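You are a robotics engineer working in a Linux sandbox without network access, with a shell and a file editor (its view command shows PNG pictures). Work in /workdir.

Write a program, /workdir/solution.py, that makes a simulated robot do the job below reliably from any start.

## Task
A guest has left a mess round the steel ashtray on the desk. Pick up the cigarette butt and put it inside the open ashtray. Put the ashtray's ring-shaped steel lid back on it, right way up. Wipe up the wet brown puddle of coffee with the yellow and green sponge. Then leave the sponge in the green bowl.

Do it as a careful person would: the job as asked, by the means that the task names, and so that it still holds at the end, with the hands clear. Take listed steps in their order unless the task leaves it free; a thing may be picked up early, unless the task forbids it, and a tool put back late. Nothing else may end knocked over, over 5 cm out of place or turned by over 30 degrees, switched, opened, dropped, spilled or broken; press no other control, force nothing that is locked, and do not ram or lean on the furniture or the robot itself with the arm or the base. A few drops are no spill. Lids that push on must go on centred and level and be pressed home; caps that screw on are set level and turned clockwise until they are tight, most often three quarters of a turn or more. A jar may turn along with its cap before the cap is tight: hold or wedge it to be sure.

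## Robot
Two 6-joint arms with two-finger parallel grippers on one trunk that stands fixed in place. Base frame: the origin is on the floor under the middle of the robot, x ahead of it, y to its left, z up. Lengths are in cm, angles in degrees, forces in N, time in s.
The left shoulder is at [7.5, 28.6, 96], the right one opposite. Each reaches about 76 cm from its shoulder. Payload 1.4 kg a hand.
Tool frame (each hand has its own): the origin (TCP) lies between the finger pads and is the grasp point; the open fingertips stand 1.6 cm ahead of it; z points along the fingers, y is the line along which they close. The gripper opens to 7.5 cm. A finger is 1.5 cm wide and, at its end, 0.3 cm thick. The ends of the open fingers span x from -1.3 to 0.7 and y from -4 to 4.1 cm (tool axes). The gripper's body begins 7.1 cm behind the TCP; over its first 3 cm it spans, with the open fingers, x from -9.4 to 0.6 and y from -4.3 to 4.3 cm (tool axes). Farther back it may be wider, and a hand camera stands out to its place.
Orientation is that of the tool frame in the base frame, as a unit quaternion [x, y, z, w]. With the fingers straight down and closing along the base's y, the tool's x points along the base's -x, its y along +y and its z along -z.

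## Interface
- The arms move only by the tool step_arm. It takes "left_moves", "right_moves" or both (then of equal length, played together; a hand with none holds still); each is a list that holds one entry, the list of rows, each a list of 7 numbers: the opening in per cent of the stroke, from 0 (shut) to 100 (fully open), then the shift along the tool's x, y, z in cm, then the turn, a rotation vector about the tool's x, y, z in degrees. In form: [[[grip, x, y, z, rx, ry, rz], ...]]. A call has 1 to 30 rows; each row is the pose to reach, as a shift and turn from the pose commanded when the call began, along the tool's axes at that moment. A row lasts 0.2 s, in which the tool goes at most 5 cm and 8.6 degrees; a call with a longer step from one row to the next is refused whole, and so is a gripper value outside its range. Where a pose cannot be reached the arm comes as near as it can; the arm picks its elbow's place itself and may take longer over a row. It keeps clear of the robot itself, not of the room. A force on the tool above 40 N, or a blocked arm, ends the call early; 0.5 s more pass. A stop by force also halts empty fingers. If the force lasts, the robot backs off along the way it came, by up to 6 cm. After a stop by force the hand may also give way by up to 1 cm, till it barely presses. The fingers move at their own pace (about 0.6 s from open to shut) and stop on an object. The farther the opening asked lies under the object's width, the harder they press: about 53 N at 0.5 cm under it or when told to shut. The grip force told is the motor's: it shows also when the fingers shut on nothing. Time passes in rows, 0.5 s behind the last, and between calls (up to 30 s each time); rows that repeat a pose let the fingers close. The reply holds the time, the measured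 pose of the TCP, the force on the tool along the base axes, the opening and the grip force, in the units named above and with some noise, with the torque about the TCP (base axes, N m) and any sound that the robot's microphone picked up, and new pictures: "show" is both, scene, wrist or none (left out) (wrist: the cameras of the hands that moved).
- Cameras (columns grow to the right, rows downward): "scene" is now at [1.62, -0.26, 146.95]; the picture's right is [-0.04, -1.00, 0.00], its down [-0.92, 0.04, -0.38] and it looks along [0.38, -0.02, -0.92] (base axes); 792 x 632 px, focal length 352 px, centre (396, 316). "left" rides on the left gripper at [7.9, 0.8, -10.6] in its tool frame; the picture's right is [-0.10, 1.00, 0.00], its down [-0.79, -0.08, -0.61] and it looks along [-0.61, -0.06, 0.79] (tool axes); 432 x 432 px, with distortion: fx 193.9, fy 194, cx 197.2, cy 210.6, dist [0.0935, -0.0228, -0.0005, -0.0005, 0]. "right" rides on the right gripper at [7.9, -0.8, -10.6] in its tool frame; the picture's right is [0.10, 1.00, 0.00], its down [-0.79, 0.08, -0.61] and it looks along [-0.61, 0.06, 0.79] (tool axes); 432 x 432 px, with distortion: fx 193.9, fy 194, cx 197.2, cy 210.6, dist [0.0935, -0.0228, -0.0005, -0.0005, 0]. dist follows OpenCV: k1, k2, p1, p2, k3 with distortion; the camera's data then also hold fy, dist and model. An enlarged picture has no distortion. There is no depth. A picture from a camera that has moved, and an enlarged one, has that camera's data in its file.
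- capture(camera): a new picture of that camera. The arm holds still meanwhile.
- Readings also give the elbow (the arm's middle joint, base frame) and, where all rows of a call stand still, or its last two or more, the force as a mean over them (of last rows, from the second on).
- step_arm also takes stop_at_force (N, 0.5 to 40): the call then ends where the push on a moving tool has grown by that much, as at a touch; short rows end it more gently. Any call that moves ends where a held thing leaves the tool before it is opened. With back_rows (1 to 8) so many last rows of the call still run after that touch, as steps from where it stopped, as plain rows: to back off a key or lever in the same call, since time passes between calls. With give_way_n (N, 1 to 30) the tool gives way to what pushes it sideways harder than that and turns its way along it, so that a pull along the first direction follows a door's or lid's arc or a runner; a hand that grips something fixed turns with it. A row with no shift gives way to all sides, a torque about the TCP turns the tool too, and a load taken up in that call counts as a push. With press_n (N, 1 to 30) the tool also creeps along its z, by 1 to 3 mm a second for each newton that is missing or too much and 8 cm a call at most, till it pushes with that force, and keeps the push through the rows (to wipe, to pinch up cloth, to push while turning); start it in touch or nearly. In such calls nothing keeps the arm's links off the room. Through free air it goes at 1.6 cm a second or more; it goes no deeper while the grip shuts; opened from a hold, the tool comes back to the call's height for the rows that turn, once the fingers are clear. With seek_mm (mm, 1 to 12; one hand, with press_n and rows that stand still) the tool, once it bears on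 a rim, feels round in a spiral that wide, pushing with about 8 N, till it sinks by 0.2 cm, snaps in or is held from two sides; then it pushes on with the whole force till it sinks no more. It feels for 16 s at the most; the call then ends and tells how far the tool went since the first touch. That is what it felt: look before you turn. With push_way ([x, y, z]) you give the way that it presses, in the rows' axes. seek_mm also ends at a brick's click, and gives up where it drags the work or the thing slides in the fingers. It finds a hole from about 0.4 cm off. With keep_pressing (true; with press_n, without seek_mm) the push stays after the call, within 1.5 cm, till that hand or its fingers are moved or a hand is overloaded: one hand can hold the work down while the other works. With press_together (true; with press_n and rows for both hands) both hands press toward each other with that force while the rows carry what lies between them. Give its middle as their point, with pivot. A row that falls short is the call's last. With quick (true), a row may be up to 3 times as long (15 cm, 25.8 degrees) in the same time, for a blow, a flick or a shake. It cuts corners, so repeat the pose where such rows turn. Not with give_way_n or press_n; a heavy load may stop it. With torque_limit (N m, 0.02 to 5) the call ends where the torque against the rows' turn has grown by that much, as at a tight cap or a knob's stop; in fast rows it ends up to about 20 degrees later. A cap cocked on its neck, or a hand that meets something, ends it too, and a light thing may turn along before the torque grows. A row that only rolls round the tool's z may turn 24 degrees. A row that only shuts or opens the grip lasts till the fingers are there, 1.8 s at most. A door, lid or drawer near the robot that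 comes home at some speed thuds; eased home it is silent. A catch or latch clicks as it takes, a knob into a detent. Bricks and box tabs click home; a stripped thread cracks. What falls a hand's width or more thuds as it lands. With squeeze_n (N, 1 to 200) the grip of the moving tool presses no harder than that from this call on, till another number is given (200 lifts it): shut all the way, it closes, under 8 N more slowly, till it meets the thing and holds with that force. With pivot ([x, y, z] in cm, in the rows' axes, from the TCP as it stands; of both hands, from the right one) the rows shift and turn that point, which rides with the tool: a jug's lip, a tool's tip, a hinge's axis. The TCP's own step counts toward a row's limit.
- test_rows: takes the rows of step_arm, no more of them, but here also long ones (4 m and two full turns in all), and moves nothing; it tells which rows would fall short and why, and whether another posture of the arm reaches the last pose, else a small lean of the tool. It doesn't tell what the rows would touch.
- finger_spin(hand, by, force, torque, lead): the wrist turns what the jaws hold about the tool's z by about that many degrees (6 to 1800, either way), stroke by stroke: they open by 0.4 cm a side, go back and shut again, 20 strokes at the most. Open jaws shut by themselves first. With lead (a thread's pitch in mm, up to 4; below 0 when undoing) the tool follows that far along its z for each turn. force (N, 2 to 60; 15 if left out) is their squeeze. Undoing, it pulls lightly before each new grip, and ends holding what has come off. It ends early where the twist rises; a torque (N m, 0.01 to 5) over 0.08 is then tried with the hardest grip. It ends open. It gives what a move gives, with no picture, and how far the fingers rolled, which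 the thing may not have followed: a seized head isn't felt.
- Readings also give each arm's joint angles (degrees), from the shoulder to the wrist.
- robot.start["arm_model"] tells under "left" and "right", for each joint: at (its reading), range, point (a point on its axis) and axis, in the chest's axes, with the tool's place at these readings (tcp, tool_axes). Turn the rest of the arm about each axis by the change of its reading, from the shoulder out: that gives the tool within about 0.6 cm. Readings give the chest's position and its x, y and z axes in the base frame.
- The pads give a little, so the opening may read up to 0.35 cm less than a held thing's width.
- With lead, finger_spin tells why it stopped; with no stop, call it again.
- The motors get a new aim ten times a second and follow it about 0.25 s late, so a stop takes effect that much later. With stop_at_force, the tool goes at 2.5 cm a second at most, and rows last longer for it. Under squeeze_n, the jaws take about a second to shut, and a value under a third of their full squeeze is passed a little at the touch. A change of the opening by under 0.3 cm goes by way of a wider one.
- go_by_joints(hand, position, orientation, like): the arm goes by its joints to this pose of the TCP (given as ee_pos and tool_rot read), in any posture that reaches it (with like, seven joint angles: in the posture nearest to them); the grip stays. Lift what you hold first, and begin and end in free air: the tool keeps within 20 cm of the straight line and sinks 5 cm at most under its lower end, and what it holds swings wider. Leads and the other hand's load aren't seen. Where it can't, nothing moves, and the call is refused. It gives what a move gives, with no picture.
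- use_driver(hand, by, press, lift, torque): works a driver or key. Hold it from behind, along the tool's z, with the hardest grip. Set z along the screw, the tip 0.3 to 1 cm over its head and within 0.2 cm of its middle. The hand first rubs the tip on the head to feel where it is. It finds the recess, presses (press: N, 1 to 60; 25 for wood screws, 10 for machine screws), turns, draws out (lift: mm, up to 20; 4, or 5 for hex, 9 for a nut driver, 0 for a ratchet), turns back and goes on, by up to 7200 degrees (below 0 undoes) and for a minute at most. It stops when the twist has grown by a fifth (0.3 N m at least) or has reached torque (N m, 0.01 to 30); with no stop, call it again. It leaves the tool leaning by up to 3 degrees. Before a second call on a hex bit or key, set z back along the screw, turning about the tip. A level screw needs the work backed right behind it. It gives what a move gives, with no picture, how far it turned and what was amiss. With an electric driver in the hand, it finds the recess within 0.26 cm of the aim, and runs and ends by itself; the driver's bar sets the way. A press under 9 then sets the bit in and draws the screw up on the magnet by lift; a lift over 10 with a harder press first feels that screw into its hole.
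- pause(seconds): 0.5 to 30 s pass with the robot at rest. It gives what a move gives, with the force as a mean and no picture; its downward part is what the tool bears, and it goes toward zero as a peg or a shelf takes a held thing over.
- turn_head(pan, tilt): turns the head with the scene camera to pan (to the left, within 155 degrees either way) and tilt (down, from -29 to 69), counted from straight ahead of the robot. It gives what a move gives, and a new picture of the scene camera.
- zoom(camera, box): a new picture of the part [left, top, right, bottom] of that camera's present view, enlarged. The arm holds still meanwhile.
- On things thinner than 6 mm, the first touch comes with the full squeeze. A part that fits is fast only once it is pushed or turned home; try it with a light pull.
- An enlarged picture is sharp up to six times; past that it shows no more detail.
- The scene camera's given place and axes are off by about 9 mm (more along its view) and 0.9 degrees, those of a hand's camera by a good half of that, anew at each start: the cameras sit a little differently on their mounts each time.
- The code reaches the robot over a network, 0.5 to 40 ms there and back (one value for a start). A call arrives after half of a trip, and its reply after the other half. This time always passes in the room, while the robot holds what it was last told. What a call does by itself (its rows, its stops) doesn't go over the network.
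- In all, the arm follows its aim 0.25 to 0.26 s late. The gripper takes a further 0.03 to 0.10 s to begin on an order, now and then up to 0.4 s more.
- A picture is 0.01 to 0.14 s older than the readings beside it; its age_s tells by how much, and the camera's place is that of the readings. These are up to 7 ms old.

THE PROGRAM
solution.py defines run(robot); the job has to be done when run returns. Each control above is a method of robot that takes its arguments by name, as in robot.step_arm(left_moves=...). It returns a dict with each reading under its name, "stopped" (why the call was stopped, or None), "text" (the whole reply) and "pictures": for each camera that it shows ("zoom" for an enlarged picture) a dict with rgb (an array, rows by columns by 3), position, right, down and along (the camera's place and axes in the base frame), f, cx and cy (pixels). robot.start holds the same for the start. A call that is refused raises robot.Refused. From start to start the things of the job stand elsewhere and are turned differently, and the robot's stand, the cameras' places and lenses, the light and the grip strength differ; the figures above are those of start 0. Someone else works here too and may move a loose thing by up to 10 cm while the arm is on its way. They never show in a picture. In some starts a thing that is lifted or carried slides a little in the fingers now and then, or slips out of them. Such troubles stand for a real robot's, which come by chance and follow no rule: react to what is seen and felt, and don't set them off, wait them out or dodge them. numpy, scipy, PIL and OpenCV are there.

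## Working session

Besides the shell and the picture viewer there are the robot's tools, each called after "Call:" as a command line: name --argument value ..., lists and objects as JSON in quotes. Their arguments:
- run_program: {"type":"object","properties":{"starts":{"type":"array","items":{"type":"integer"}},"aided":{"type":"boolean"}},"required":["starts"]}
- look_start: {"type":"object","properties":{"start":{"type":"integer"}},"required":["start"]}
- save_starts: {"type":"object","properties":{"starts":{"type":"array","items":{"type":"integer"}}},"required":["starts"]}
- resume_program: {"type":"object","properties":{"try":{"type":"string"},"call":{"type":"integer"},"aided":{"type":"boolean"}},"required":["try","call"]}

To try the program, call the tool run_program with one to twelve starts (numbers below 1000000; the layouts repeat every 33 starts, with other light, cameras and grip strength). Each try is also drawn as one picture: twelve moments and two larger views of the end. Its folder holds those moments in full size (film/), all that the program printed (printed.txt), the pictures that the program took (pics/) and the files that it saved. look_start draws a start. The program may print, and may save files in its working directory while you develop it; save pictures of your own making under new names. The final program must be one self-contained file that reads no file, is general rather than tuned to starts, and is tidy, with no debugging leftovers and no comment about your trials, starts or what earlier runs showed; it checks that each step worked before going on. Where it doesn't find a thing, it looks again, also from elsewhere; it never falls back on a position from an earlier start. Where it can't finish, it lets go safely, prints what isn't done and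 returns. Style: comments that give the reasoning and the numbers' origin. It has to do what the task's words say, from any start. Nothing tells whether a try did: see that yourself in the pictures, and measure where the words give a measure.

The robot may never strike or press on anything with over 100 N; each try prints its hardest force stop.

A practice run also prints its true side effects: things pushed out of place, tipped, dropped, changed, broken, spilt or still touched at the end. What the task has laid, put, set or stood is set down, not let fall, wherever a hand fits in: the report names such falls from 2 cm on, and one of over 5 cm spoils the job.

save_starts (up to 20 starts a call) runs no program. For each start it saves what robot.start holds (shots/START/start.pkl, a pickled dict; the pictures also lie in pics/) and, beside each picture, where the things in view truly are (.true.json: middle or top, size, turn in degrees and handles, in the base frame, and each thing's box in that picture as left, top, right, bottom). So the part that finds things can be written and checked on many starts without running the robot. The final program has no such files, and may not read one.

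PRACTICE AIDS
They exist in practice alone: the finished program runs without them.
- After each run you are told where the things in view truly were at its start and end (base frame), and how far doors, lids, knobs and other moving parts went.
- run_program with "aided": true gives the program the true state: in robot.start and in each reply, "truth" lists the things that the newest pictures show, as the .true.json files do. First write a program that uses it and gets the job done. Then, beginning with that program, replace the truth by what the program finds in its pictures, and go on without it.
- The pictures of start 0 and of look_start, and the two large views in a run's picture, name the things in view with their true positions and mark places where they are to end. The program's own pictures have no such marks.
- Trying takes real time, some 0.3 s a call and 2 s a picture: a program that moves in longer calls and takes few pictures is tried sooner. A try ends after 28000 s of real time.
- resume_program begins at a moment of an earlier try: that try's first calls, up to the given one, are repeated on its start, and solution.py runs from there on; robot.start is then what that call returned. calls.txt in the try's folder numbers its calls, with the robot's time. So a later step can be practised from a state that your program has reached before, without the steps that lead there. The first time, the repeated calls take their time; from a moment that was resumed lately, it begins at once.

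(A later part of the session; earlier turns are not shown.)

View /workdir/runs/031_start116/film.png

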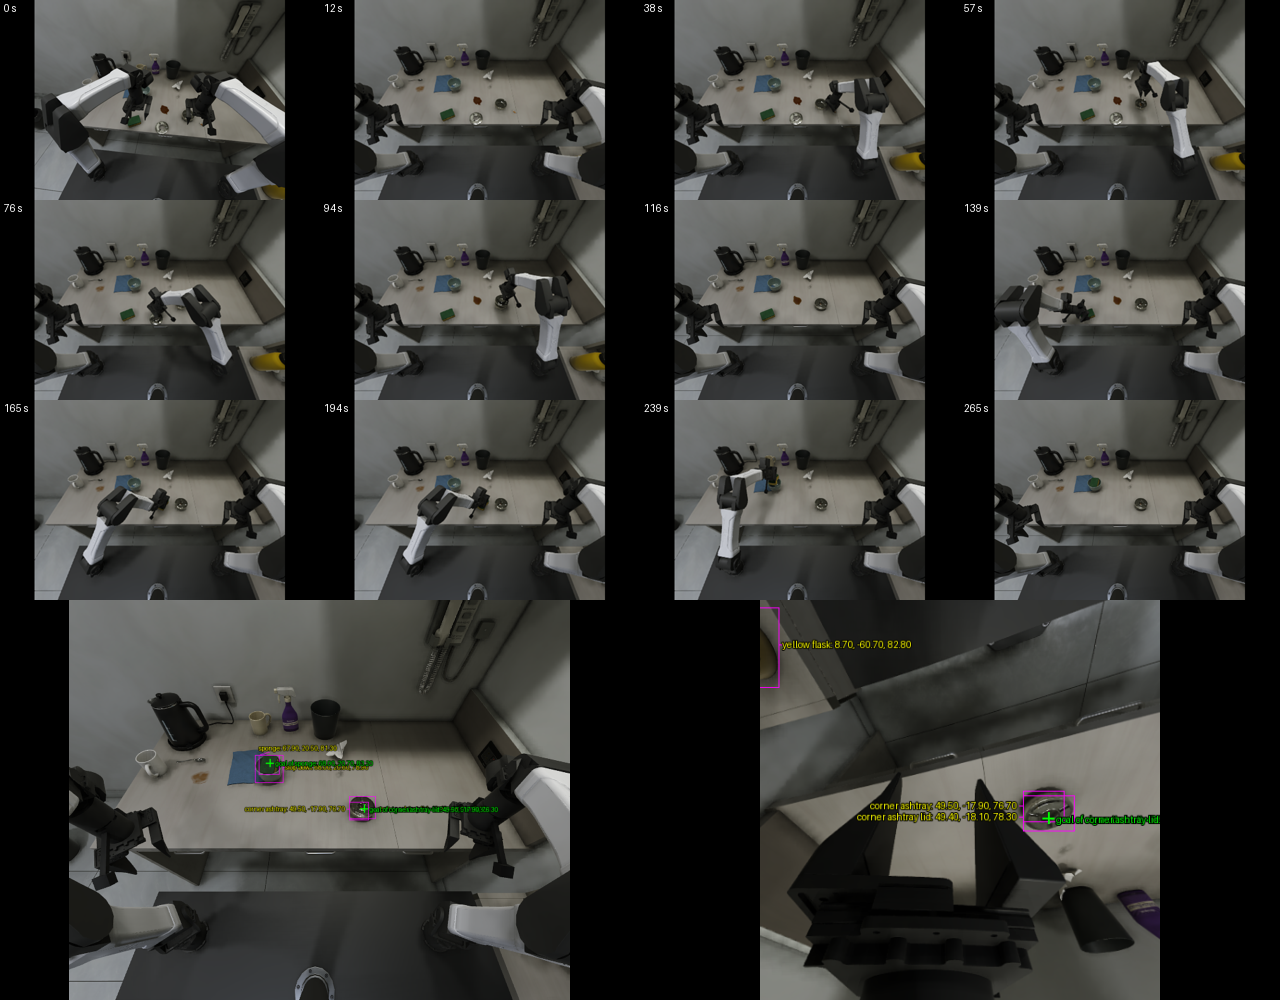

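Call:
run_program --starts '[20,21,22,23,24,25,26,27,28,29,30,31]'

```text
start 20: the program ran to its end; ended at 272 s after 195 calls; force stops 0; side effects: none; picture: runs/033_start20/film.png
truly, at the start (base frame, cm): cigarette butt middle [37.0, -11.4, 75.4], turned 12.0 degrees; corner ashtray middle [53.9, -6.7, 76.7], turned 78.0 degrees; corner ashtray lid middle [38.2, -2.1, 75.7], turned 68.0 degrees; sponge middle [38.9, 16.7, 76.6]; slop bowl middle [49.2, 30.7, 78.5], turned -151.0 degrees
truly, at the end (base frame, cm): cigarette butt middle [54.2, -6.3, 75.8], turned 23.0 degrees; corner ashtray middle [53.9, -6.7, 76.7], turned 77.0 degrees; corner ashtray lid middle [53.8, -6.7, 78.3], turned 55.0 degrees; sponge middle [49.2, 30.7, 80.4]; slop bowl middle [49.2, 30.7, 78.5], turned -151.0 degrees; yellow flask middle [8.7, -55.7, 82.8], turned -180.0 degrees; talc bottle middle [2.6, -65.9, 78.3], turned -130.0 degrees
truly, parts that move: right desk drawer slides from 0 (shut) to 290 (open) mm: 0 at the start, 0 to 0 on the way, 0 at the end; middle desk drawer slides from 0 (shut) to 290 (open) mm: 0 at the start, 0 to 0 on the way, 0 at the end; left desk drawer slides from 0 (shut) to 290 (open) mm: 0 at the start, 0 to 0 on the way, 0 at the end; kettle switch turns from 0 (shut) to 14 (open) degrees: 0 at the start, 0 to 0 on the way, 0 at the end

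start 21: the program ran to its end; ended at 269 s after 183 calls; force stops 0; side effects: none; picture: runs/033_start21/film.png
truly, at the start (base frame, cm): cigarette butt middle [40.4, -16.9, 75.4], turned 96.0 degrees; corner ashtray middle [57.8, -14.5, 76.7], turned -124.0 degrees; corner ashtray lid middle [42.8, -7.3, 75.7], turned 164.0 degrees; sponge middle [40.4, 23.9, 76.6]; slop bowl middle [69.3, 19.7, 78.5], turned -45.0 degrees; middle desk drawer middle [53.0, 3.5, 63.8], slid to 0.0 (shut 0.0, open 29.0)
truly, at the end (base frame, cm): cigarette butt middle [58.4, -14.7, 75.8], turned 11.0 degrees; corner ashtray middle [57.8, -14.6, 76.7], turned -124.0 degrees; corner ashtray lid middle [57.9, -14.5, 78.3], turned 152.0 degrees; sponge middle [69.4, 19.7, 81.3]; slop bowl middle [69.3, 19.7, 78.5], turned -45.0 degrees; yellow flask middle [8.7, -55.7, 82.8], turned 180.0 degrees; talc bottle middle [2.6, -65.9, 78.3], turned -130.0 degrees
truly, parts that move: middle desk drawer slides from 0 (shut) to 290 (open) mm: 0 at the start, 0 to 0 on the way, 0 at the end; black case lid turns from 0 (shut) to 120 (open) degrees: -0 at the start, -0 to -0 on the way, -0 at the end; right desk drawer slides from 0 (shut) to 290 (open) mm: 0 at the start, 0 to 0 on the way, 0 at the end; left desk drawer slides from 0 (shut) to 290 (open) mm: 0 at the start, 0 to 0 on the way, 0 at the end; surface cleaner bottle trigger turns from 0 (shut) to 20 (open) degrees: -0 at the start, -0 to -0 on the way, -0 at the end

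start 22: the program ran to its end; ended at 355 s after 260 calls; force stops 0; side effects: none; picture: runs/033_start22/film.png
truly, at the start (base frame, cm): cigarette butt middle [36.3, -11.1, 75.4], turned 41.0 degrees; corner ashtray middle [58.3, -7.1, 76.7], turned 98.0 degrees; corner ashtray lid middle [35.0, 3.9, 75.7], turned -101.0 degrees; sponge middle [40.7, 15.6, 76.6]; slop bowl middle [47.2, 33.2, 78.5], turned 42.0 degrees; middle desk drawer middle [48.0, 3.5, 63.8], slid to 0.0 (shut 0.0, open 29.0)
truly, at the end (base frame, cm): cigarette butt middle [59.2, -7.0, 75.8], turned 20.0 degrees; corner ashtray middle [58.4, -7.2, 76.7], turned 99.0 degrees; corner ashtray lid middle [58.3, -7.2, 78.3], turned -127.0 degrees; sponge middle [47.2, 33.3, 80.4]; slop bowl middle [47.2, 33.2, 78.5], turned 42.0 degrees; yellow flask middle [3.7, -55.7, 82.8], turned 180.0 degrees; right desk drawer middle [48.4, -36.2, 64.1], slid to 0.0 (shut 0.0, open 29.0)
truly, parts that move: middle desk drawer slides from 0 (shut) to 290 (open) mm: 0 at the start, 0 to 0 on the way, 0 at the end; right desk drawer slides from 0 (shut) to 290 (open) mm: 0 at the start, 0 to 0 on the way, 0 at the end; socket switch turns from -7 (shut) to 7 (open) degrees: -7 at the start, -7 to -7 on the way, -7 at the end; left desk drawer slides from 0 (shut) to 290 (open) mm: 0 at the start, 0 to 0 on the way, 0 at the end; surface cleaner bottle trigger turns from 0 (shut) to 20 (open) degrees: -0 at the start, -0 to -0 on the way, -0 at the end

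start 23: the program ran to its end; ended at 285 s after 193 calls; force stops 0; side effects: none; picture: runs/033_start23/film.png
truly, at the start (base frame, cm): cigarette butt middle [49.7, -27.1, 75.4], turned -141.0 degrees; corner ashtray middle [53.3, -18.0, 76.7], turned 6.0 degrees; corner ashtray lid middle [33.4, -12.1, 75.7], turned -52.0 degrees; sponge middle [36.5, 15.6, 76.6]; slop bowl middle [55.6, 21.2, 78.5], turned -69.0 degrees; middle desk drawer middle [48.0, -6.5, 63.8], slid to 0.0 (shut 0.0, open 29.0)
truly, at the end (base frame, cm): cigarette butt middle [58.8, -12.1, 75.8], turned -161.0 degrees; corner ashtray middle [59.3, -11.9, 76.7], turned 6.0 degrees; corner ashtray lid middle [59.3, -11.9, 78.3], turned -64.0 degrees; sponge middle [55.6, 21.1, 80.4]; slop bowl middle [55.6, 21.2, 78.5], turned -69.0 degrees; right desk drawer middle [48.4, -46.2, 64.1], slid to 0.0 (shut 0.0, open 29.0); left desk drawer middle [48.0, 46.3, 63.8], slid to 0.0 (shut 0.0, open 29.0)
truly, parts that move: middle desk drawer slides from 0 (shut) to 290 (open) mm: 0 at the start, 0 to 0 on the way, 0 at the end; left desk drawer slides from 0 (shut) to 290 (open) mm: 0 at the start, 0 to 0 on the way, 0 at the end; right desk drawer slides from 0 (shut) to 290 (open) mm: 0 at the start, 0 to 0 on the way, 0 at the end; kettle switch turns from 0 (shut) to 14 (open) degrees: 0 at the start, 0 to 0 on the way, 0 at the end; surface cleaner bottle trigger turns from 0 (shut) to 20 (open) degrees: -0 at the start, -0 to -0 on the way, -0 at the end

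start 24: the program ran to its end; ended at 282 s after 191 calls; force stops 0; side effects: none; picture: runs/033_start24/film.png
truly, at the start (base frame, cm): cigarette butt middle [39.2, -36.8, 75.4], turned -68.0 degrees; corner ashtray middle [41.2, -17.7, 76.7], turned 18.0 degrees; corner ashtray lid middle [37.9, 0.0, 75.7], turned -16.0 degrees; sponge middle [38.6, 16.1, 76.6]; slop bowl middle [62.8, 23.4, 78.7], turned 176.0 degrees
truly, at the end (base frame, cm): cigarette butt middle [42.2, -17.0, 75.8], turned 19.0 degrees; corner ashtray middle [41.6, -17.4, 76.7], turned 21.0 degrees; corner ashtray lid middle [41.7, -17.4, 78.3], turned -41.0 degrees; sponge middle [62.7, 23.4, 80.7]; slop bowl middle [62.8, 23.4, 78.7], turned 176.0 degrees; yellow flask middle [8.7, -60.7, 82.8], turned 180.0 degrees
truly, parts that move: right desk drawer slides from 0 (shut) to 290 (open) mm: 0 at the start, 0 to 0 on the way, 0 at the end; socket switch turns from -7 (shut) to 7 (open) degrees: -7 at the start, -7 to -7 on the way, -7 at the end; middle desk drawer slides from 0 (shut) to 290 (open) mm: 0 at the start, 0 to 0 on the way, 0 at the end; left desk drawer slides from 0 (shut) to 290 (open) mm: 0 at the start, 0 to 0 on the way, 0 at the end; kettle switch turns from 0 (shut) to 14 (open) degrees: 0 at the start, 0 to 0 on the way, 0 at the end; surface cleaner bottle trigger turns from 0 (shut) to 20 (open) degrees: -0 at the start, -0 to -0 on the way, -0 at the end

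start 25: the program ran to its end; ended at 301 s after 205 calls; force stops 0; side effects: none; picture: runs/033_start25/film.png
truly, at the start (base frame, cm): cigarette butt middle [43.2, -4.6, 75.4], turned -158.0 degrees; corner ashtray middle [57.7, -9.0, 76.7], turned -145.0 degrees; corner ashtray lid middle [38.7, 7.9, 75.7], turned -46.0 degrees; sponge middle [46.3, 26.5, 76.6]; slop bowl middle [59.9, 31.9, 78.5], turned 45.0 degrees
truly, at the end (base frame, cm): cigarette butt middle [57.5, -9.0, 75.8], turned -163.0 degrees; corner ashtray middle [57.8, -9.0, 76.7], turned -145.0 degrees; corner ashtray lid middle [58.0, -9.0, 78.3], turned -73.0 degrees; sponge middle [59.9, 31.9, 80.4]; slop bowl middle [59.9, 31.9, 78.5], turned 45.0 degrees; flask cap middle [8.7, -50.7, 92.6], turned 180.0 degrees; yellow flask middle [8.7, -50.7, 82.8], turned 180.0 degrees; talc bottle middle [2.6, -60.9, 78.3], turned -130.0 degrees; black case lid middle [1.2, -65.9, 80.8], turned to -0.0 degrees (shut 0.0, open 120.0); black flip-top case middle [1.2, -65.9, 75.7], turned 180.0 degrees
truly, parts that move: black case lid turns from 0 (shut) to 120 (open) degrees: -0 at the start, -0 to -0 on the way, -0 at the end; right desk drawer slides from 0 (shut) to 290 (open) mm: 0 at the start, 0 to 0 on the way, 0 at the end; socket switch turns from -7 (shut) to 7 (open) degrees: -7 at the start, -7 to -7 on the way, -7 at the end; middle desk drawer slides from 0 (shut) to 290 (open) mm: 0 at the start, 0 to 0 on the way, 0 at the end; left desk drawer slides from 0 (shut) to 290 (open) mm: 0 at the start, 0 to 0 on the way, 0 at the end; kettle switch turns from 0 (shut) to 14 (open) degrees: 0 at the start, 0 to 0 on the way, 0 at the end; surface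 cleaner bottle trigger turns from 0 (shut) to 20 (open) degrees: -0 at the start, -0 to -0 on the way, -0 at the end

start 26: the program ran to its end; ended at 283 s after 193 calls; force stops 0; side effects: none; picture: runs/033_start26/film.png
truly, at the start (base frame, cm): cigarette butt middle [33.6, -25.4, 75.4], turned 99.0 degrees; corner ashtray middle [62.2, -16.9, 76.7], turned -143.0 degrees; corner ashtray lid middle [37.0, -11.0, 75.7], turned 180.0 degrees; sponge middle [35.8, 8.1, 76.6]; slop bowl middle [50.3, 24.0, 78.5], turned -61.0 degrees; middle desk drawer middle [48.0, -6.5, 63.8], slid to 0.0 (shut 0.0, open 29.0)
truly, at the end (base frame, cm): cigarette butt middle [62.4, -15.6, 75.8], turned 14.0 degrees; corner ashtray middle [62.2, -16.9, 76.7], turned -143.0 degrees; corner ashtray lid middle [62.2, -16.8, 78.3], turned 163.0 degrees; sponge middle [50.3, 24.0, 80.3]; slop bowl middle [50.3, 24.0, 78.5], turned -61.0 degrees; yellow flask middle [3.7, -65.7, 82.8], turned 180.0 degrees; right desk drawer middle [48.4, -46.2, 64.1], slid to 0.0 (shut 0.0, open 29.0); left desk drawer middle [48.0, 46.3, 63.8], slid to 0.0 (shut 0.0, open 29.0)
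truly, parts that move: middle desk drawer slides from 0 (shut) to 290 (open) mm: 0 at the start, 0 to 0 on the way, 0 at the end; left desk drawer slides from 0 (shut) to 290 (open) mm: 0 at the start, 0 to 0 on the way, 0 at the end; right desk drawer slides from 0 (shut) to 290 (open) mm: 0 at the start, 0 to 0 on the way, 0 at the end; kettle switch turns from 0 (shut) to 14 (open) degrees: 0 at the start, 0 to 0 on the way, 0 at the end; kettle lid turns from 0 (shut) to 82 (open) degrees: -0 at the start, -0 to -0 on the way, -0 at the end

start 27: the program ran to its end; ended at 266 s after 188 calls; force stops 0; side effects: none; picture: runs/033_start27/film.png
truly, at the start (base frame, cm): cigarette butt middle [40.3, -8.5, 75.4], turned 10.0 degrees; corner ashtray middle [39.7, -17.9, 76.7], turned 170.0 degrees; corner ashtray lid middle [33.1, 1.6, 75.7], turned -97.0 degrees; sponge middle [39.5, 22.1, 76.6]; slop bowl middle [63.2, 15.3, 78.5], turned -9.0 degrees; middle desk drawer middle [48.0, 3.5, 63.8], slid to 0.0 (shut 0.0, open 29.0)
truly, at the end (base frame, cm): cigarette butt middle [40.5, -16.7, 75.8], turned 13.0 degrees; corner ashtray middle [39.9, -17.4, 76.7], turned 166.0 degrees; corner ashtray lid middle [40.0, -17.4, 78.3], turned -126.0 degrees; sponge middle [63.2, 15.2, 80.5]; slop bowl middle [63.2, 15.3, 78.5], turned -9.0 degrees; yellow flask middle [3.7, -55.7, 82.8], turned -180.0 degrees; crumpled tissue middle [1.4, -63.4, 73.9], its own corners [[-0.3, -59.6, 76.3], [3.9, -59.4, 73.8], [4.9, -65.7, 75.7], [1.1, -66.8, 77.2]], 55% lying open; right desk drawer middle [48.4, -36.2, 64.1], slid to 0.0 (shut 0.0, open 29.0); talc bottle middle [-2.4, -65.9, 78.3], turned -130.0 degrees
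truly, parts that move: middle desk drawer slides from 0 (shut) to 290 (open) mm: 0 at the start, 0 to 0 on the way, 0 at the end; right desk drawer slides from 0 (shut) to 290 (open) mm: 0 at the start, 0 to 0 on the way, 0 at the end; socket switch turns from -7 (shut) to 7 (open) degrees: -7 at the start, -7 to -7 on the way, -7 at the end; left desk drawer slides from 0 (shut) to 290 (open) mm: 0 at the start, 0 to 0 on the way, 0 at the end; kettle switch turns from 0 (shut) to 14 (open) degrees: 0 at the start, 0 to 0 on the way, 0 at the end; surface cleaner bottle trigger turns from 0 (shut) to 20 (open) degrees: -0 at the start, -0 to -0 on the way, -0 at the end

start 28: the program ran to its end; ended at 268 s after 186 calls; force stops 0; side effects: none; picture: runs/033_start28/film.png
truly, at the start (base frame, cm): cigarette butt middle [54.1, -26.1, 75.4], turned 18.0 degrees; corner ashtray middle [62.3, -17.0, 76.7], turned -65.0 degrees; corner ashtray lid middle [43.7, -14.6, 75.7], turned 109.0 degrees; sponge middle [37.6, 20.1, 76.6]; slop bowl middle [56.4, 21.3, 78.5], turned 170.0 degrees; yellow flask middle [8.7, -60.7, 82.8], turned 180.0 degrees; crumpled tissue middle [6.4, -68.4, 73.9], its own corners [[4.7, -64.6, 76.3], [8.9, -64.4, 73.8], [9.9, -70.7, 75.7], [6.1, -71.8, 77.2]], 55% lying open; talc bottle middle [2.6, -70.9, 78.3], turned -130.0 degrees
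truly, at the end (base frame, cm): cigarette butt middle [62.8, -16.8, 75.8], turned 16.0 degrees; corner ashtray middle [62.3, -17.0, 76.7], turned -65.0 degrees; corner ashtray lid middle [62.4, -16.9, 78.3], turned 100.0 degrees; sponge middle [56.4, 21.3, 80.6]; slop bowl middle [56.4, 21.3, 78.5], turned 170.0 degrees; yellow flask middle [8.7, -60.7, 82.8], turned 180.0 degrees
truly, parts that move: right desk drawer slides from 0 (shut) to 290 (open) mm: 0 at the start, 0 to 0 on the way, 0 at the end; middle desk drawer slides from 0 (shut) to 290 (open) mm: 0 at the start, 0 to 0 on the way, 0 at the end; left desk drawer slides from 0 (shut) to 290 (open) mm: 0 at the start, 0 to 0 on the way, 0 at the end; kettle switch turns from 0 (shut) to 14 (open) degrees: 0 at the start, 0 to 0 on the way, 0 at the end

start 29: the program ran to its end; ended at 289 s after 203 calls; force stops 0; side effects: none; picture: runs/033_start29/film.png
truly, at the start (base frame, cm): cigarette butt middle [34.4, -37.6, 75.4], turned 106.0 degrees; corner ashtray middle [56.8, -19.2, 76.7], turned 153.0 degrees; corner ashtray lid middle [36.6, -9.7, 75.7], turned -96.0 degrees; sponge middle [38.9, 20.8, 76.6]; slop bowl middle [54.7, 17.9, 78.5], turned -25.0 degrees; flask cap middle [3.7, -60.7, 92.6], turned 180.0 degrees; yellow flask middle [3.7, -60.7, 82.8], turned 180.0 degrees; crumpled tissue middle [1.4, -68.4, 73.9], its own corners [[-0.3, -64.6, 76.3], [3.9, -64.4, 73.8], [4.9, -70.7, 75.7], [1.1, -71.8, 77.2]], 55% lying open; talc bottle middle [-2.4, -70.9, 78.3], turned -130.0 degrees; middle desk drawer middle [48.0, -1.5, 63.8], slid to 0.0 (shut 0.0, open 29.0)
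truly, at the end (base frame, cm): corner ashtray middle [56.8, -19.2, 76.7], turned 153.0 degrees; corner ashtray lid middle [56.8, -19.2, 78.3], turned -116.0 degrees; sponge middle [54.7, 17.8, 80.5]; slop bowl middle [54.7, 17.9, 78.5], turned -25.0 degrees; yellow flask middle [3.7, -60.7, 82.8], turned 180.0 degrees; right desk drawer middle [48.4, -41.2, 64.1], slid to 0.0 (shut 0.0, open 29.0)
truly, parts that move: middle desk drawer slides from 0 (shut) to 290 (open) mm: 0 at the start, 0 to 0 on the way, 0 at the end; right desk drawer slides from 0 (shut) to 290 (open) mm: 0 at the start, 0 to 0 on the way, 0 at the end; socket switch turns from -7 (shut) to 7 (open) degrees: -7 at the start, -7 to -7 on the way, -7 at the end; left desk drawer slides from 0 (shut) to 290 (open) mm: 0 at the start, 0 to 0 on the way, 0 at the end; kettle switch turns from 0 (shut) to 14 (open) degrees: 0 at the start, 0 to 0 on the way, 0 at the end; surface cleaner bottle trigger turns from 0 (shut) to 20 (open) degrees: -0 at the start, -0 to -0 on the way, -0 at the end

start 30: the program ran to its end; ended at 287 s after 198 calls; force stops 0; side effects: none; picture: runs/033_start30/film.png
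truly, at the start (base frame, cm): cigarette butt middle [31.3, -21.5, 75.4], turned -134.0 degrees; corner ashtray middle [54.1, -27.6, 76.7], turned -125.0 degrees; corner ashtray lid middle [35.5, -9.1, 75.7], turned 116.0 degrees; sponge middle [34.5, 8.0, 76.6]; slop bowl middle [62.1, 18.1, 78.9], turned 36.0 degrees; middle desk drawer middle [48.0, -6.5, 63.8], slid to 0.0 (shut 0.0, open 29.0)
truly, at the end (base frame, cm): cigarette butt middle [53.2, -28.0, 75.8], turned 175.0 degrees; corner ashtray middle [54.0, -27.6, 76.7], turned -125.0 degrees; corner ashtray lid middle [54.2, -27.7, 78.3], turned 94.0 degrees; sponge middle [62.1, 18.2, 81.2]; slop bowl middle [62.1, 18.1, 78.9], turned 36.0 degrees; yellow flask middle [3.7, -65.7, 82.8], turned 180.0 degrees; right desk drawer middle [48.4, -46.2, 64.1], slid to 0.0 (shut 0.0, open 29.0); left desk drawer middle [48.0, 46.3, 63.8], slid to 0.0 (shut 0.0, open 29.0)
truly, parts that move: middle desk drawer slides from 0 (shut) to 290 (open) mm: 0 at the start, 0 to 0 on the way, 0 at the end; left desk drawer slides from 0 (shut) to 290 (open) mm: 0 at the start, 0 to 0 on the way, 0 at the end; right desk drawer slides from 0 (shut) to 290 (open) mm: 0 at the start, 0 to 0 on the way, 0 at the end; kettle switch turns from 0 (shut) to 14 (open) degrees: 0 at the start, 0 to 0 on the way, 0 at the end; surface cleaner bottle trigger turns from 0 (shut) to 20 (open) degrees: -0 at the start, -0 to -0 on the way, -0 at the end

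start 31: the program ran to its end; ended at 264 s after 179 calls; force stops 0; side effects: none; picture: runs/033_start31/film.png
truly, at the start (base frame, cm): cigarette butt middle [36.2, -26.7, 75.4], turned 168.0 degrees; corner ashtray middle [58.6, -23.0, 76.7], turned 122.0 degrees; corner ashtray lid middle [38.9, -12.5, 75.7], turned 122.0 degrees; sponge middle [39.1, 19.5, 76.6]; slop bowl middle [63.1, 23.3, 78.7], turned -177.0 degrees
truly, at the end (base frame, cm): cigarette butt middle [58.1, -22.7, 75.8], turned -173.0 degrees; corner ashtray middle [58.6, -23.0, 76.7], turned 122.0 degrees; corner ashtray lid middle [58.7, -22.9, 78.3], turned 100.0 degrees; sponge middle [63.0, 23.3, 80.9]; slop bowl middle [63.2, 23.3, 78.7], turned -177.0 degrees; yellow flask middle [8.7, -60.7, 82.8], turned 180.0 degrees
truly, parts that move: right desk drawer slides from 0 (shut) to 290 (open) mm: 0 at the start, 0 to 0 on the way, 0 at the end; middle desk drawer slides from 0 (shut) to 290 (open) mm: 0 at the start, 0 to 0 on the way, 0 at the end; left desk drawer slides from 0 (shut) to 290 (open) mm: 0 at the start, 0 to 0 on the way, 0 at the end; kettle switch turns from 0 (shut) to 14 (open) degrees: 0 at the start, 0 to 0 on the way, 0 at the end; surface cleaner bottle trigger turns from 0 (shut) to 20 (open) degrees: -0 at the start, -0 to -0 on the way, -0 at the end
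```

```bash
cd /workdir/runs; wc -c 033_*/printed.txt | tail -13; ls 033_start22 033_start22/film; ls 033_start22/pics | wc -l; ls 033_start22/pics | tail -8; head -c 900 033_start22/calls.txt; echo; grep -ciE 'left the tool|stopped' 033_*/calls.txt; cat $(ls 033_start22/pics/*.json | tail -1) | head -c 600
```

```text
0 033_start20/printed.txt
0 033_start21/printed.txt
0 033_start22/printed.txt
0 033_start23/printed.txt
0 033_start24/printed.txt
0 033_start25/printed.txt
0 033_start26/printed.txt
0 033_start27/printed.txt
0 033_start28/printed.txt
0 033_start29/printed.txt
0 033_start30/printed.txt
0 033_start31/printed.txt
0 total
033_start22:
calls.txt
film
film.png
pics
printed.txt
solution.py

033_start22/film:
00_0s.png
01_18s.png
02_44s.png
03_64s.png
04_88s.png
05_110s.png
06_142s.png
07_179s.png
08_221s.png
09_260s.png
10_311s.png
11_355s.png
190
291_zoom.json
291_zoom.png
292_zoom.json
292_zoom.png
293_zoom.json
293_zoom.png
294_zoom.json
294_zoom.png
1 3.0 s step_arm
2 5.9 s step_arm
3 7.0 s turn_head
4 7.0 s zoom
5 7.6 s zoom
6 8.6 s zoom
7 9.4 s zoom
8 9.7 s zoom
9 9.9 s zoom
10 10.0 s zoom
11 10.5 s zoom
12 11.4 s zoom
13 12.2 s zoom
14 12.5 s zoom
15 12.8 s zoom
16 12.9 s zoom
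17 16.0 s step_arm
18 17.1 s step_arm
19 17.1 s zoom
20 18.5 s step_arm
21 18.5 s zoom
22 22.2 s step_arm
23 22.2 s zoom
24 24.2 s step_arm
25 24.2 s zoom
26 25.7 s step_arm
27 26.9 s step_arm
28 28.0 s step_arm
29 29.1 s step_arm
30 30.2 s step_arm
31 31.3 s step_arm
32 32.5 s step_arm
33 33.6 s step_arm
34 34.7 s step_arm
35 34.7 s zoom
36 38.6 s step_arm
37 40.8 s step_arm
38 44.1 s step_arm
39 44.1 s zoom
40 46.1 s step_arm
41 46.1 s zoom
42 48.0 s step_arm
43 49.2 s step_arm
44 50.3 s step_arm
45 51.4 s step_arm
46 52.5 s step_arm
47 53.6 s step_arm
48 55.6 s step_arm
49 57.5 s step_arm
50 59.4 s step_arm
51 63.5 s step_arm
52 64.5 s turn_head
53 64.6 
033_start20/calls.txt:0
033_start21/calls.txt:0
033_start22/calls.txt:0
033_start23/calls.txt:0
033_start24/calls.txt:0
033_start25/calls.txt:0
033_start26/calls.txt:0
033_start27/calls.txt:0
033_start28/calls.txt:0
033_start29/calls.txt:0
033_start30/calls.txt:0
033_start31/calls.txt:0
{"position": [3.35, -0.01, 148.52], "right": [-0.0013, -1.0, 0.0], "down": [-0.8187, 0.001, -0.5742], "along": [0.5742, -0.0007, -0.8187], "f": 2452.1, "cx": 1452.0, "cy": 181.0, "age_s": 0.079}
```

```bash
cd /workdir/dev; cat > ver.py <<'E'
import sys,glob,json,cv2,numpy as np
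def load(d):
    C=[l.split() for l in open(d+'/calls.txt')]; C=[(int(c[0]),float(c[1]),c[3]) for c in C]
    P=[p for p in sorted(glob.glob(d+'/pics/*.png')) if not p.split('/')[-1].startswith('000')]
    K=[c for c in C if c[2] in('zoom','turn_head')]; assert len(K)==len(P),(len(K),len(P))
    return C,[(k,p,json.load(open(p[:-3]+'json'))) for k,p in zip(K,P)]
def tile(p,t,w=200,h=160):
    im=cv2.resize(cv2.imread(p),(w,h),interpolation=cv2.INTER_AREA); im=(255*(im/255)**.7).astype('uint8')
    cv2.putText(im,t,(2,14),0,.5,(0,0,255),1); return im
if __name__=='__main__':
    rows=[]
    for d in sorted(glob.glob('/workdir/runs/%s_*'%sys.argv[1]),key=lambda d:int(d.split('start')[1])):
        C,Z=load(d); s=d.split('start')[1]
        heads=[i for i,z in enumerate(Z) if z[0][2]=='turn_head']
        wipe=[z for z in Z[:heads[-1]] if z[2]['position'][2]>130 and z[0][2]=='zoom' and C[z[0][0]-2][2]=='step_arm' and C[z[0][0]][2]!='zoom'][-1]
        print(s,'surveys',len(heads),'pauses',[(c[0],c[1]) for c in C if c[2]=='pause'])
        rows.append(np.hstack([tile(wipe[1],s),tile(Z[-2][1],''),tile(Z[heads[-1]+2][1],'')]))
    if len(rows)%2: rows.append(rows[0]*0)
    cv2.imwrite('ver.png',np.vstack([np.hstack(rows[i:i+2]) for i in range(0,len(rows),2)]))
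E
python3 ver.py 033
```

```text
20 surveys 5 pauses []
21 surveys 5 pauses []
22 surveys 7 pauses [(71, 91.6)]
23 surveys 6 pauses [(41, 45.0)]
24 surveys 5 pauses []
25 surveys 6 pauses [(59, 73.2)]
26 surveys 5 pauses []
27 surveys 5 pauses []
28 surveys 5 pauses []
29 surveys 6 pauses [(29, 28.5)]
30 surveys 6 pauses [(61, 74.2)]
31 surveys 5 pauses []
```

View /workdir/dev/ver.png

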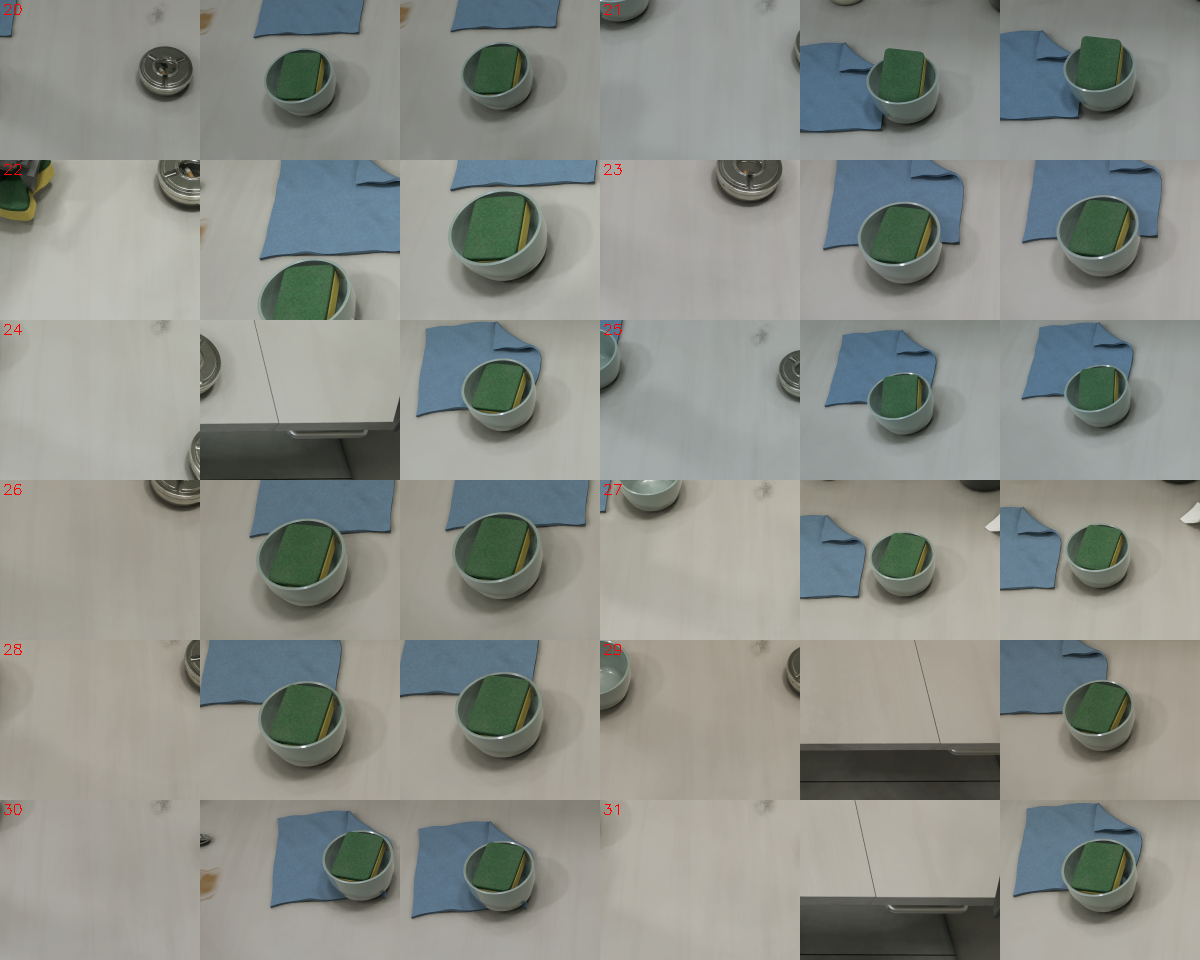

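```bash
cd /workdir/dev; cat > ver2.py <<'E'
from ver import *
rows=[]
def row(s,zs):
    t=[tile(z[1],'%s c%d'%(s,z[0][0]),170,150) for z in zs[:8]]
    while len(t)<8: t.append(t[0]*0)
    rows.append(np.hstack(t))
for s,c in ((22,71),(23,41),(25,59),(29,29),(30,61)):
    C,Z=load('/workdir/runs/033_start%d'%s)
    heads=[i for i,z in enumerate(Z) if z[0][2]=='turn_head']
    hb=max(i for i in heads if Z[i][0][0]<c); ha=min(i for i in heads if Z[i][0][0]>c)
    hand=[z for z in Z[hb:ha] if z[2]['position'][2]<130][-3:]
    nxt=[i for i in heads if i>ha][0]
    row(s,[Z[hb+1]]+hand+[Z[ha+1],Z[ha+3],Z[nxt+3],Z[nxt+4]])
    print(s,[(k[0],k[2][0]) for k in C[c-6:c+1]],[Z[i][0][0] for i in heads])
cv2.imwrite('ver2.png',np.vstack(rows))
C,Z=load('/workdir/runs/033_start21'); heads=[i for i,z in enumerate(Z) if z[0][2]=='turn_head']
a=tile(Z[heads[-1]+2][1],'21',600,480)
C,Z=load('/workdir/runs/033_start29'); heads=[i for i,z in enumerate(Z) if z[0][2]=='turn_head']
cv2.imwrite('ver3.png',np.hstack([a,tile(Z[heads[-1]+3][1],'29',600,480)]))
E
python3 ver2.py
```

```text
22 [(66, 's'), (67, 's'), (68, 'z'), (69, 's'), (70, 's'), (71, 'p'), (72, 's')] [3, 52, 75, 145, 210, 223, 254]
23 [(36, 's'), (37, 's'), (38, 's'), (39, 'z'), (40, 'z'), (41, 'p'), (42, 's')] [3, 44, 65, 102, 162, 186]
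25 [(54, 'z'), (55, 'z'), (56, 'z'), (57, 's'), (58, 'z'), (59, 'p'), (60, 's')] [3, 50, 63, 101, 170, 198]
29 [(24, 'z'), (25, 's'), (26, 'z'), (27, 's'), (28, 'z'), (29, 'p'), (30, 's')] [3, 33, 70, 109, 174, 197]
30 [(56, 's'), (57, 'z'), (58, 's'), (59, 'z'), (60, 'z'), (61, 'p'), (62, 's')] [3, 49, 65, 102, 168, 192]
```

View /workdir/dev/ver2.png

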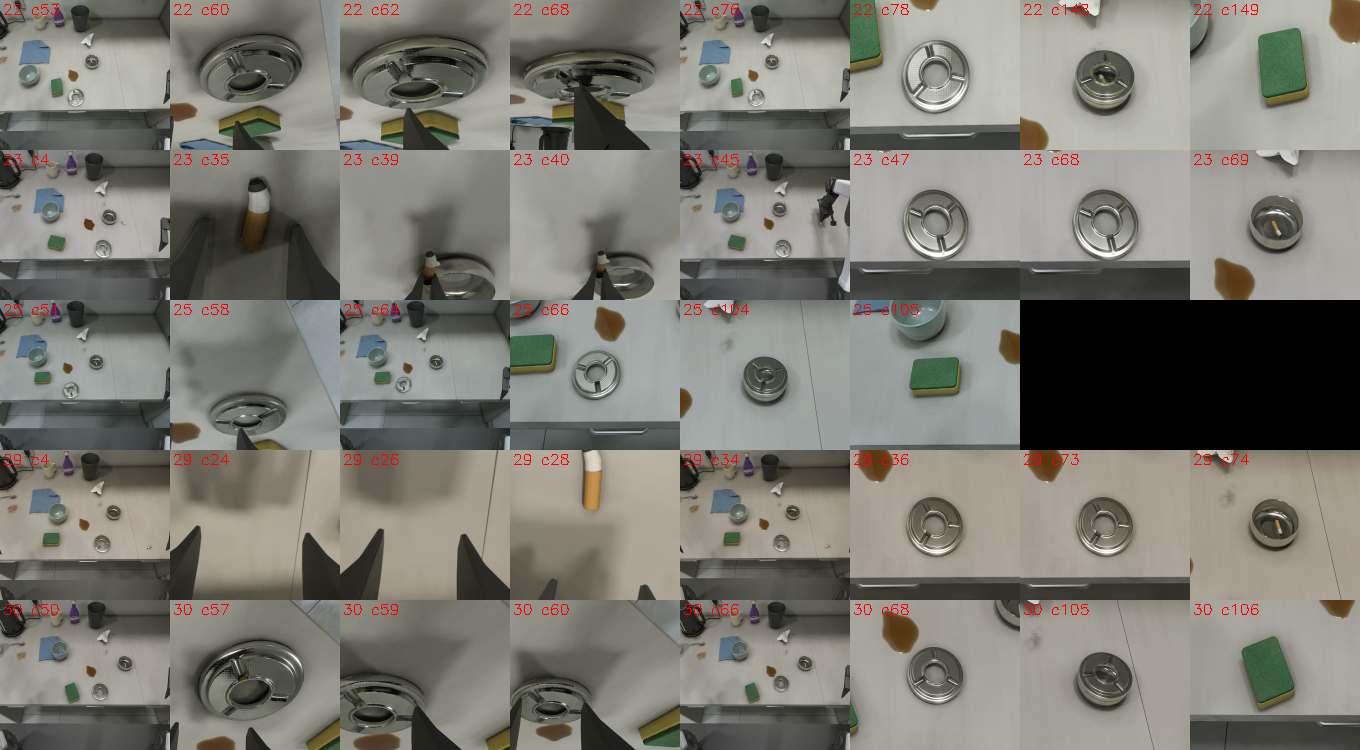

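View /workdir/dev/ver3.png

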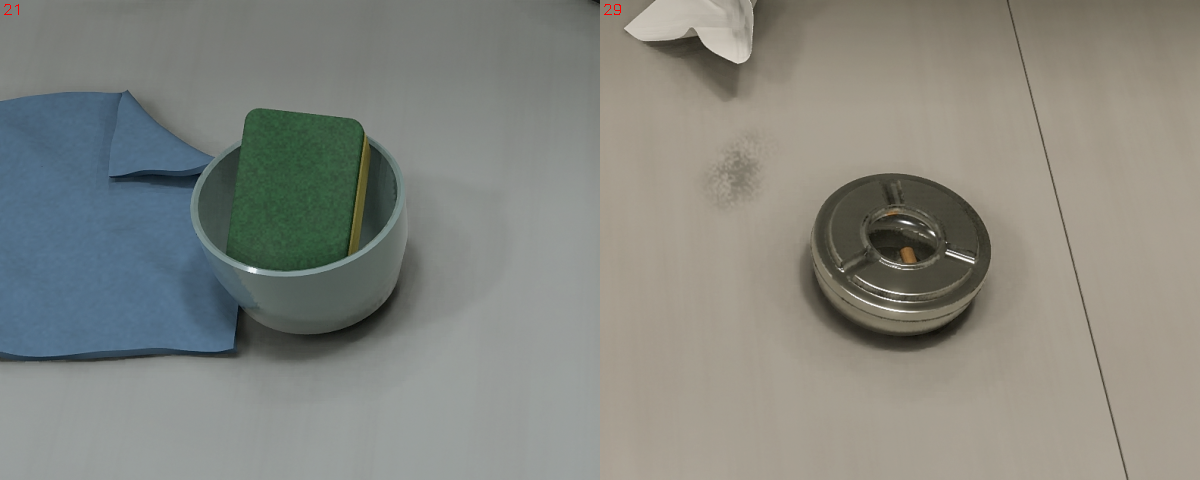

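```bash
cd /workdir/dev; python3 - <<'E'
from ver import *
C,Z=load('/workdir/runs/033_start22')
print(''.join(c[2][0] for c in C[75:]))
zs=[z for z in Z if 209<z[0][0]<245]
print([(z[0][0],round(z[2]['position'][2])) for z in zs])
a=tile([z for z in zs if z[0][0]==211][0][1],'211',500,400); b=tile([z for z in zs if z[0][0]==224][0][1],'224',500,400)
f=cv2.imread('/workdir/runs/033_start21/film.png')[725:805,230:400]
cv2.imwrite('ver2.png',np.vstack([np.hstack([a,b]),cv2.resize(f,(1000,470),interpolation=cv2.INTER_CUBIC)]))
E
```

```text
zzzzzszszsssssszsszsszzszzzszzsssssssszsssssszsssssssszsssssssssssssstzzzzzzsszszsszszsssssszssssssssssssssssssssssssssssssssssssssszstzzzzzzzzzzzztzzzzzsszszsssssssssssssssssssstzzzzzz
[(210, 149), (211, 149), (212, 149), (213, 149), (214, 149), (215, 149), (216, 149), (217, 149), (218, 149), (219, 149), (220, 149), (221, 149), (222, 149), (223, 148), (224, 148), (225, 148), (226, 148), (227, 148), (228, 148), (231, 96), (233, 96)]
```

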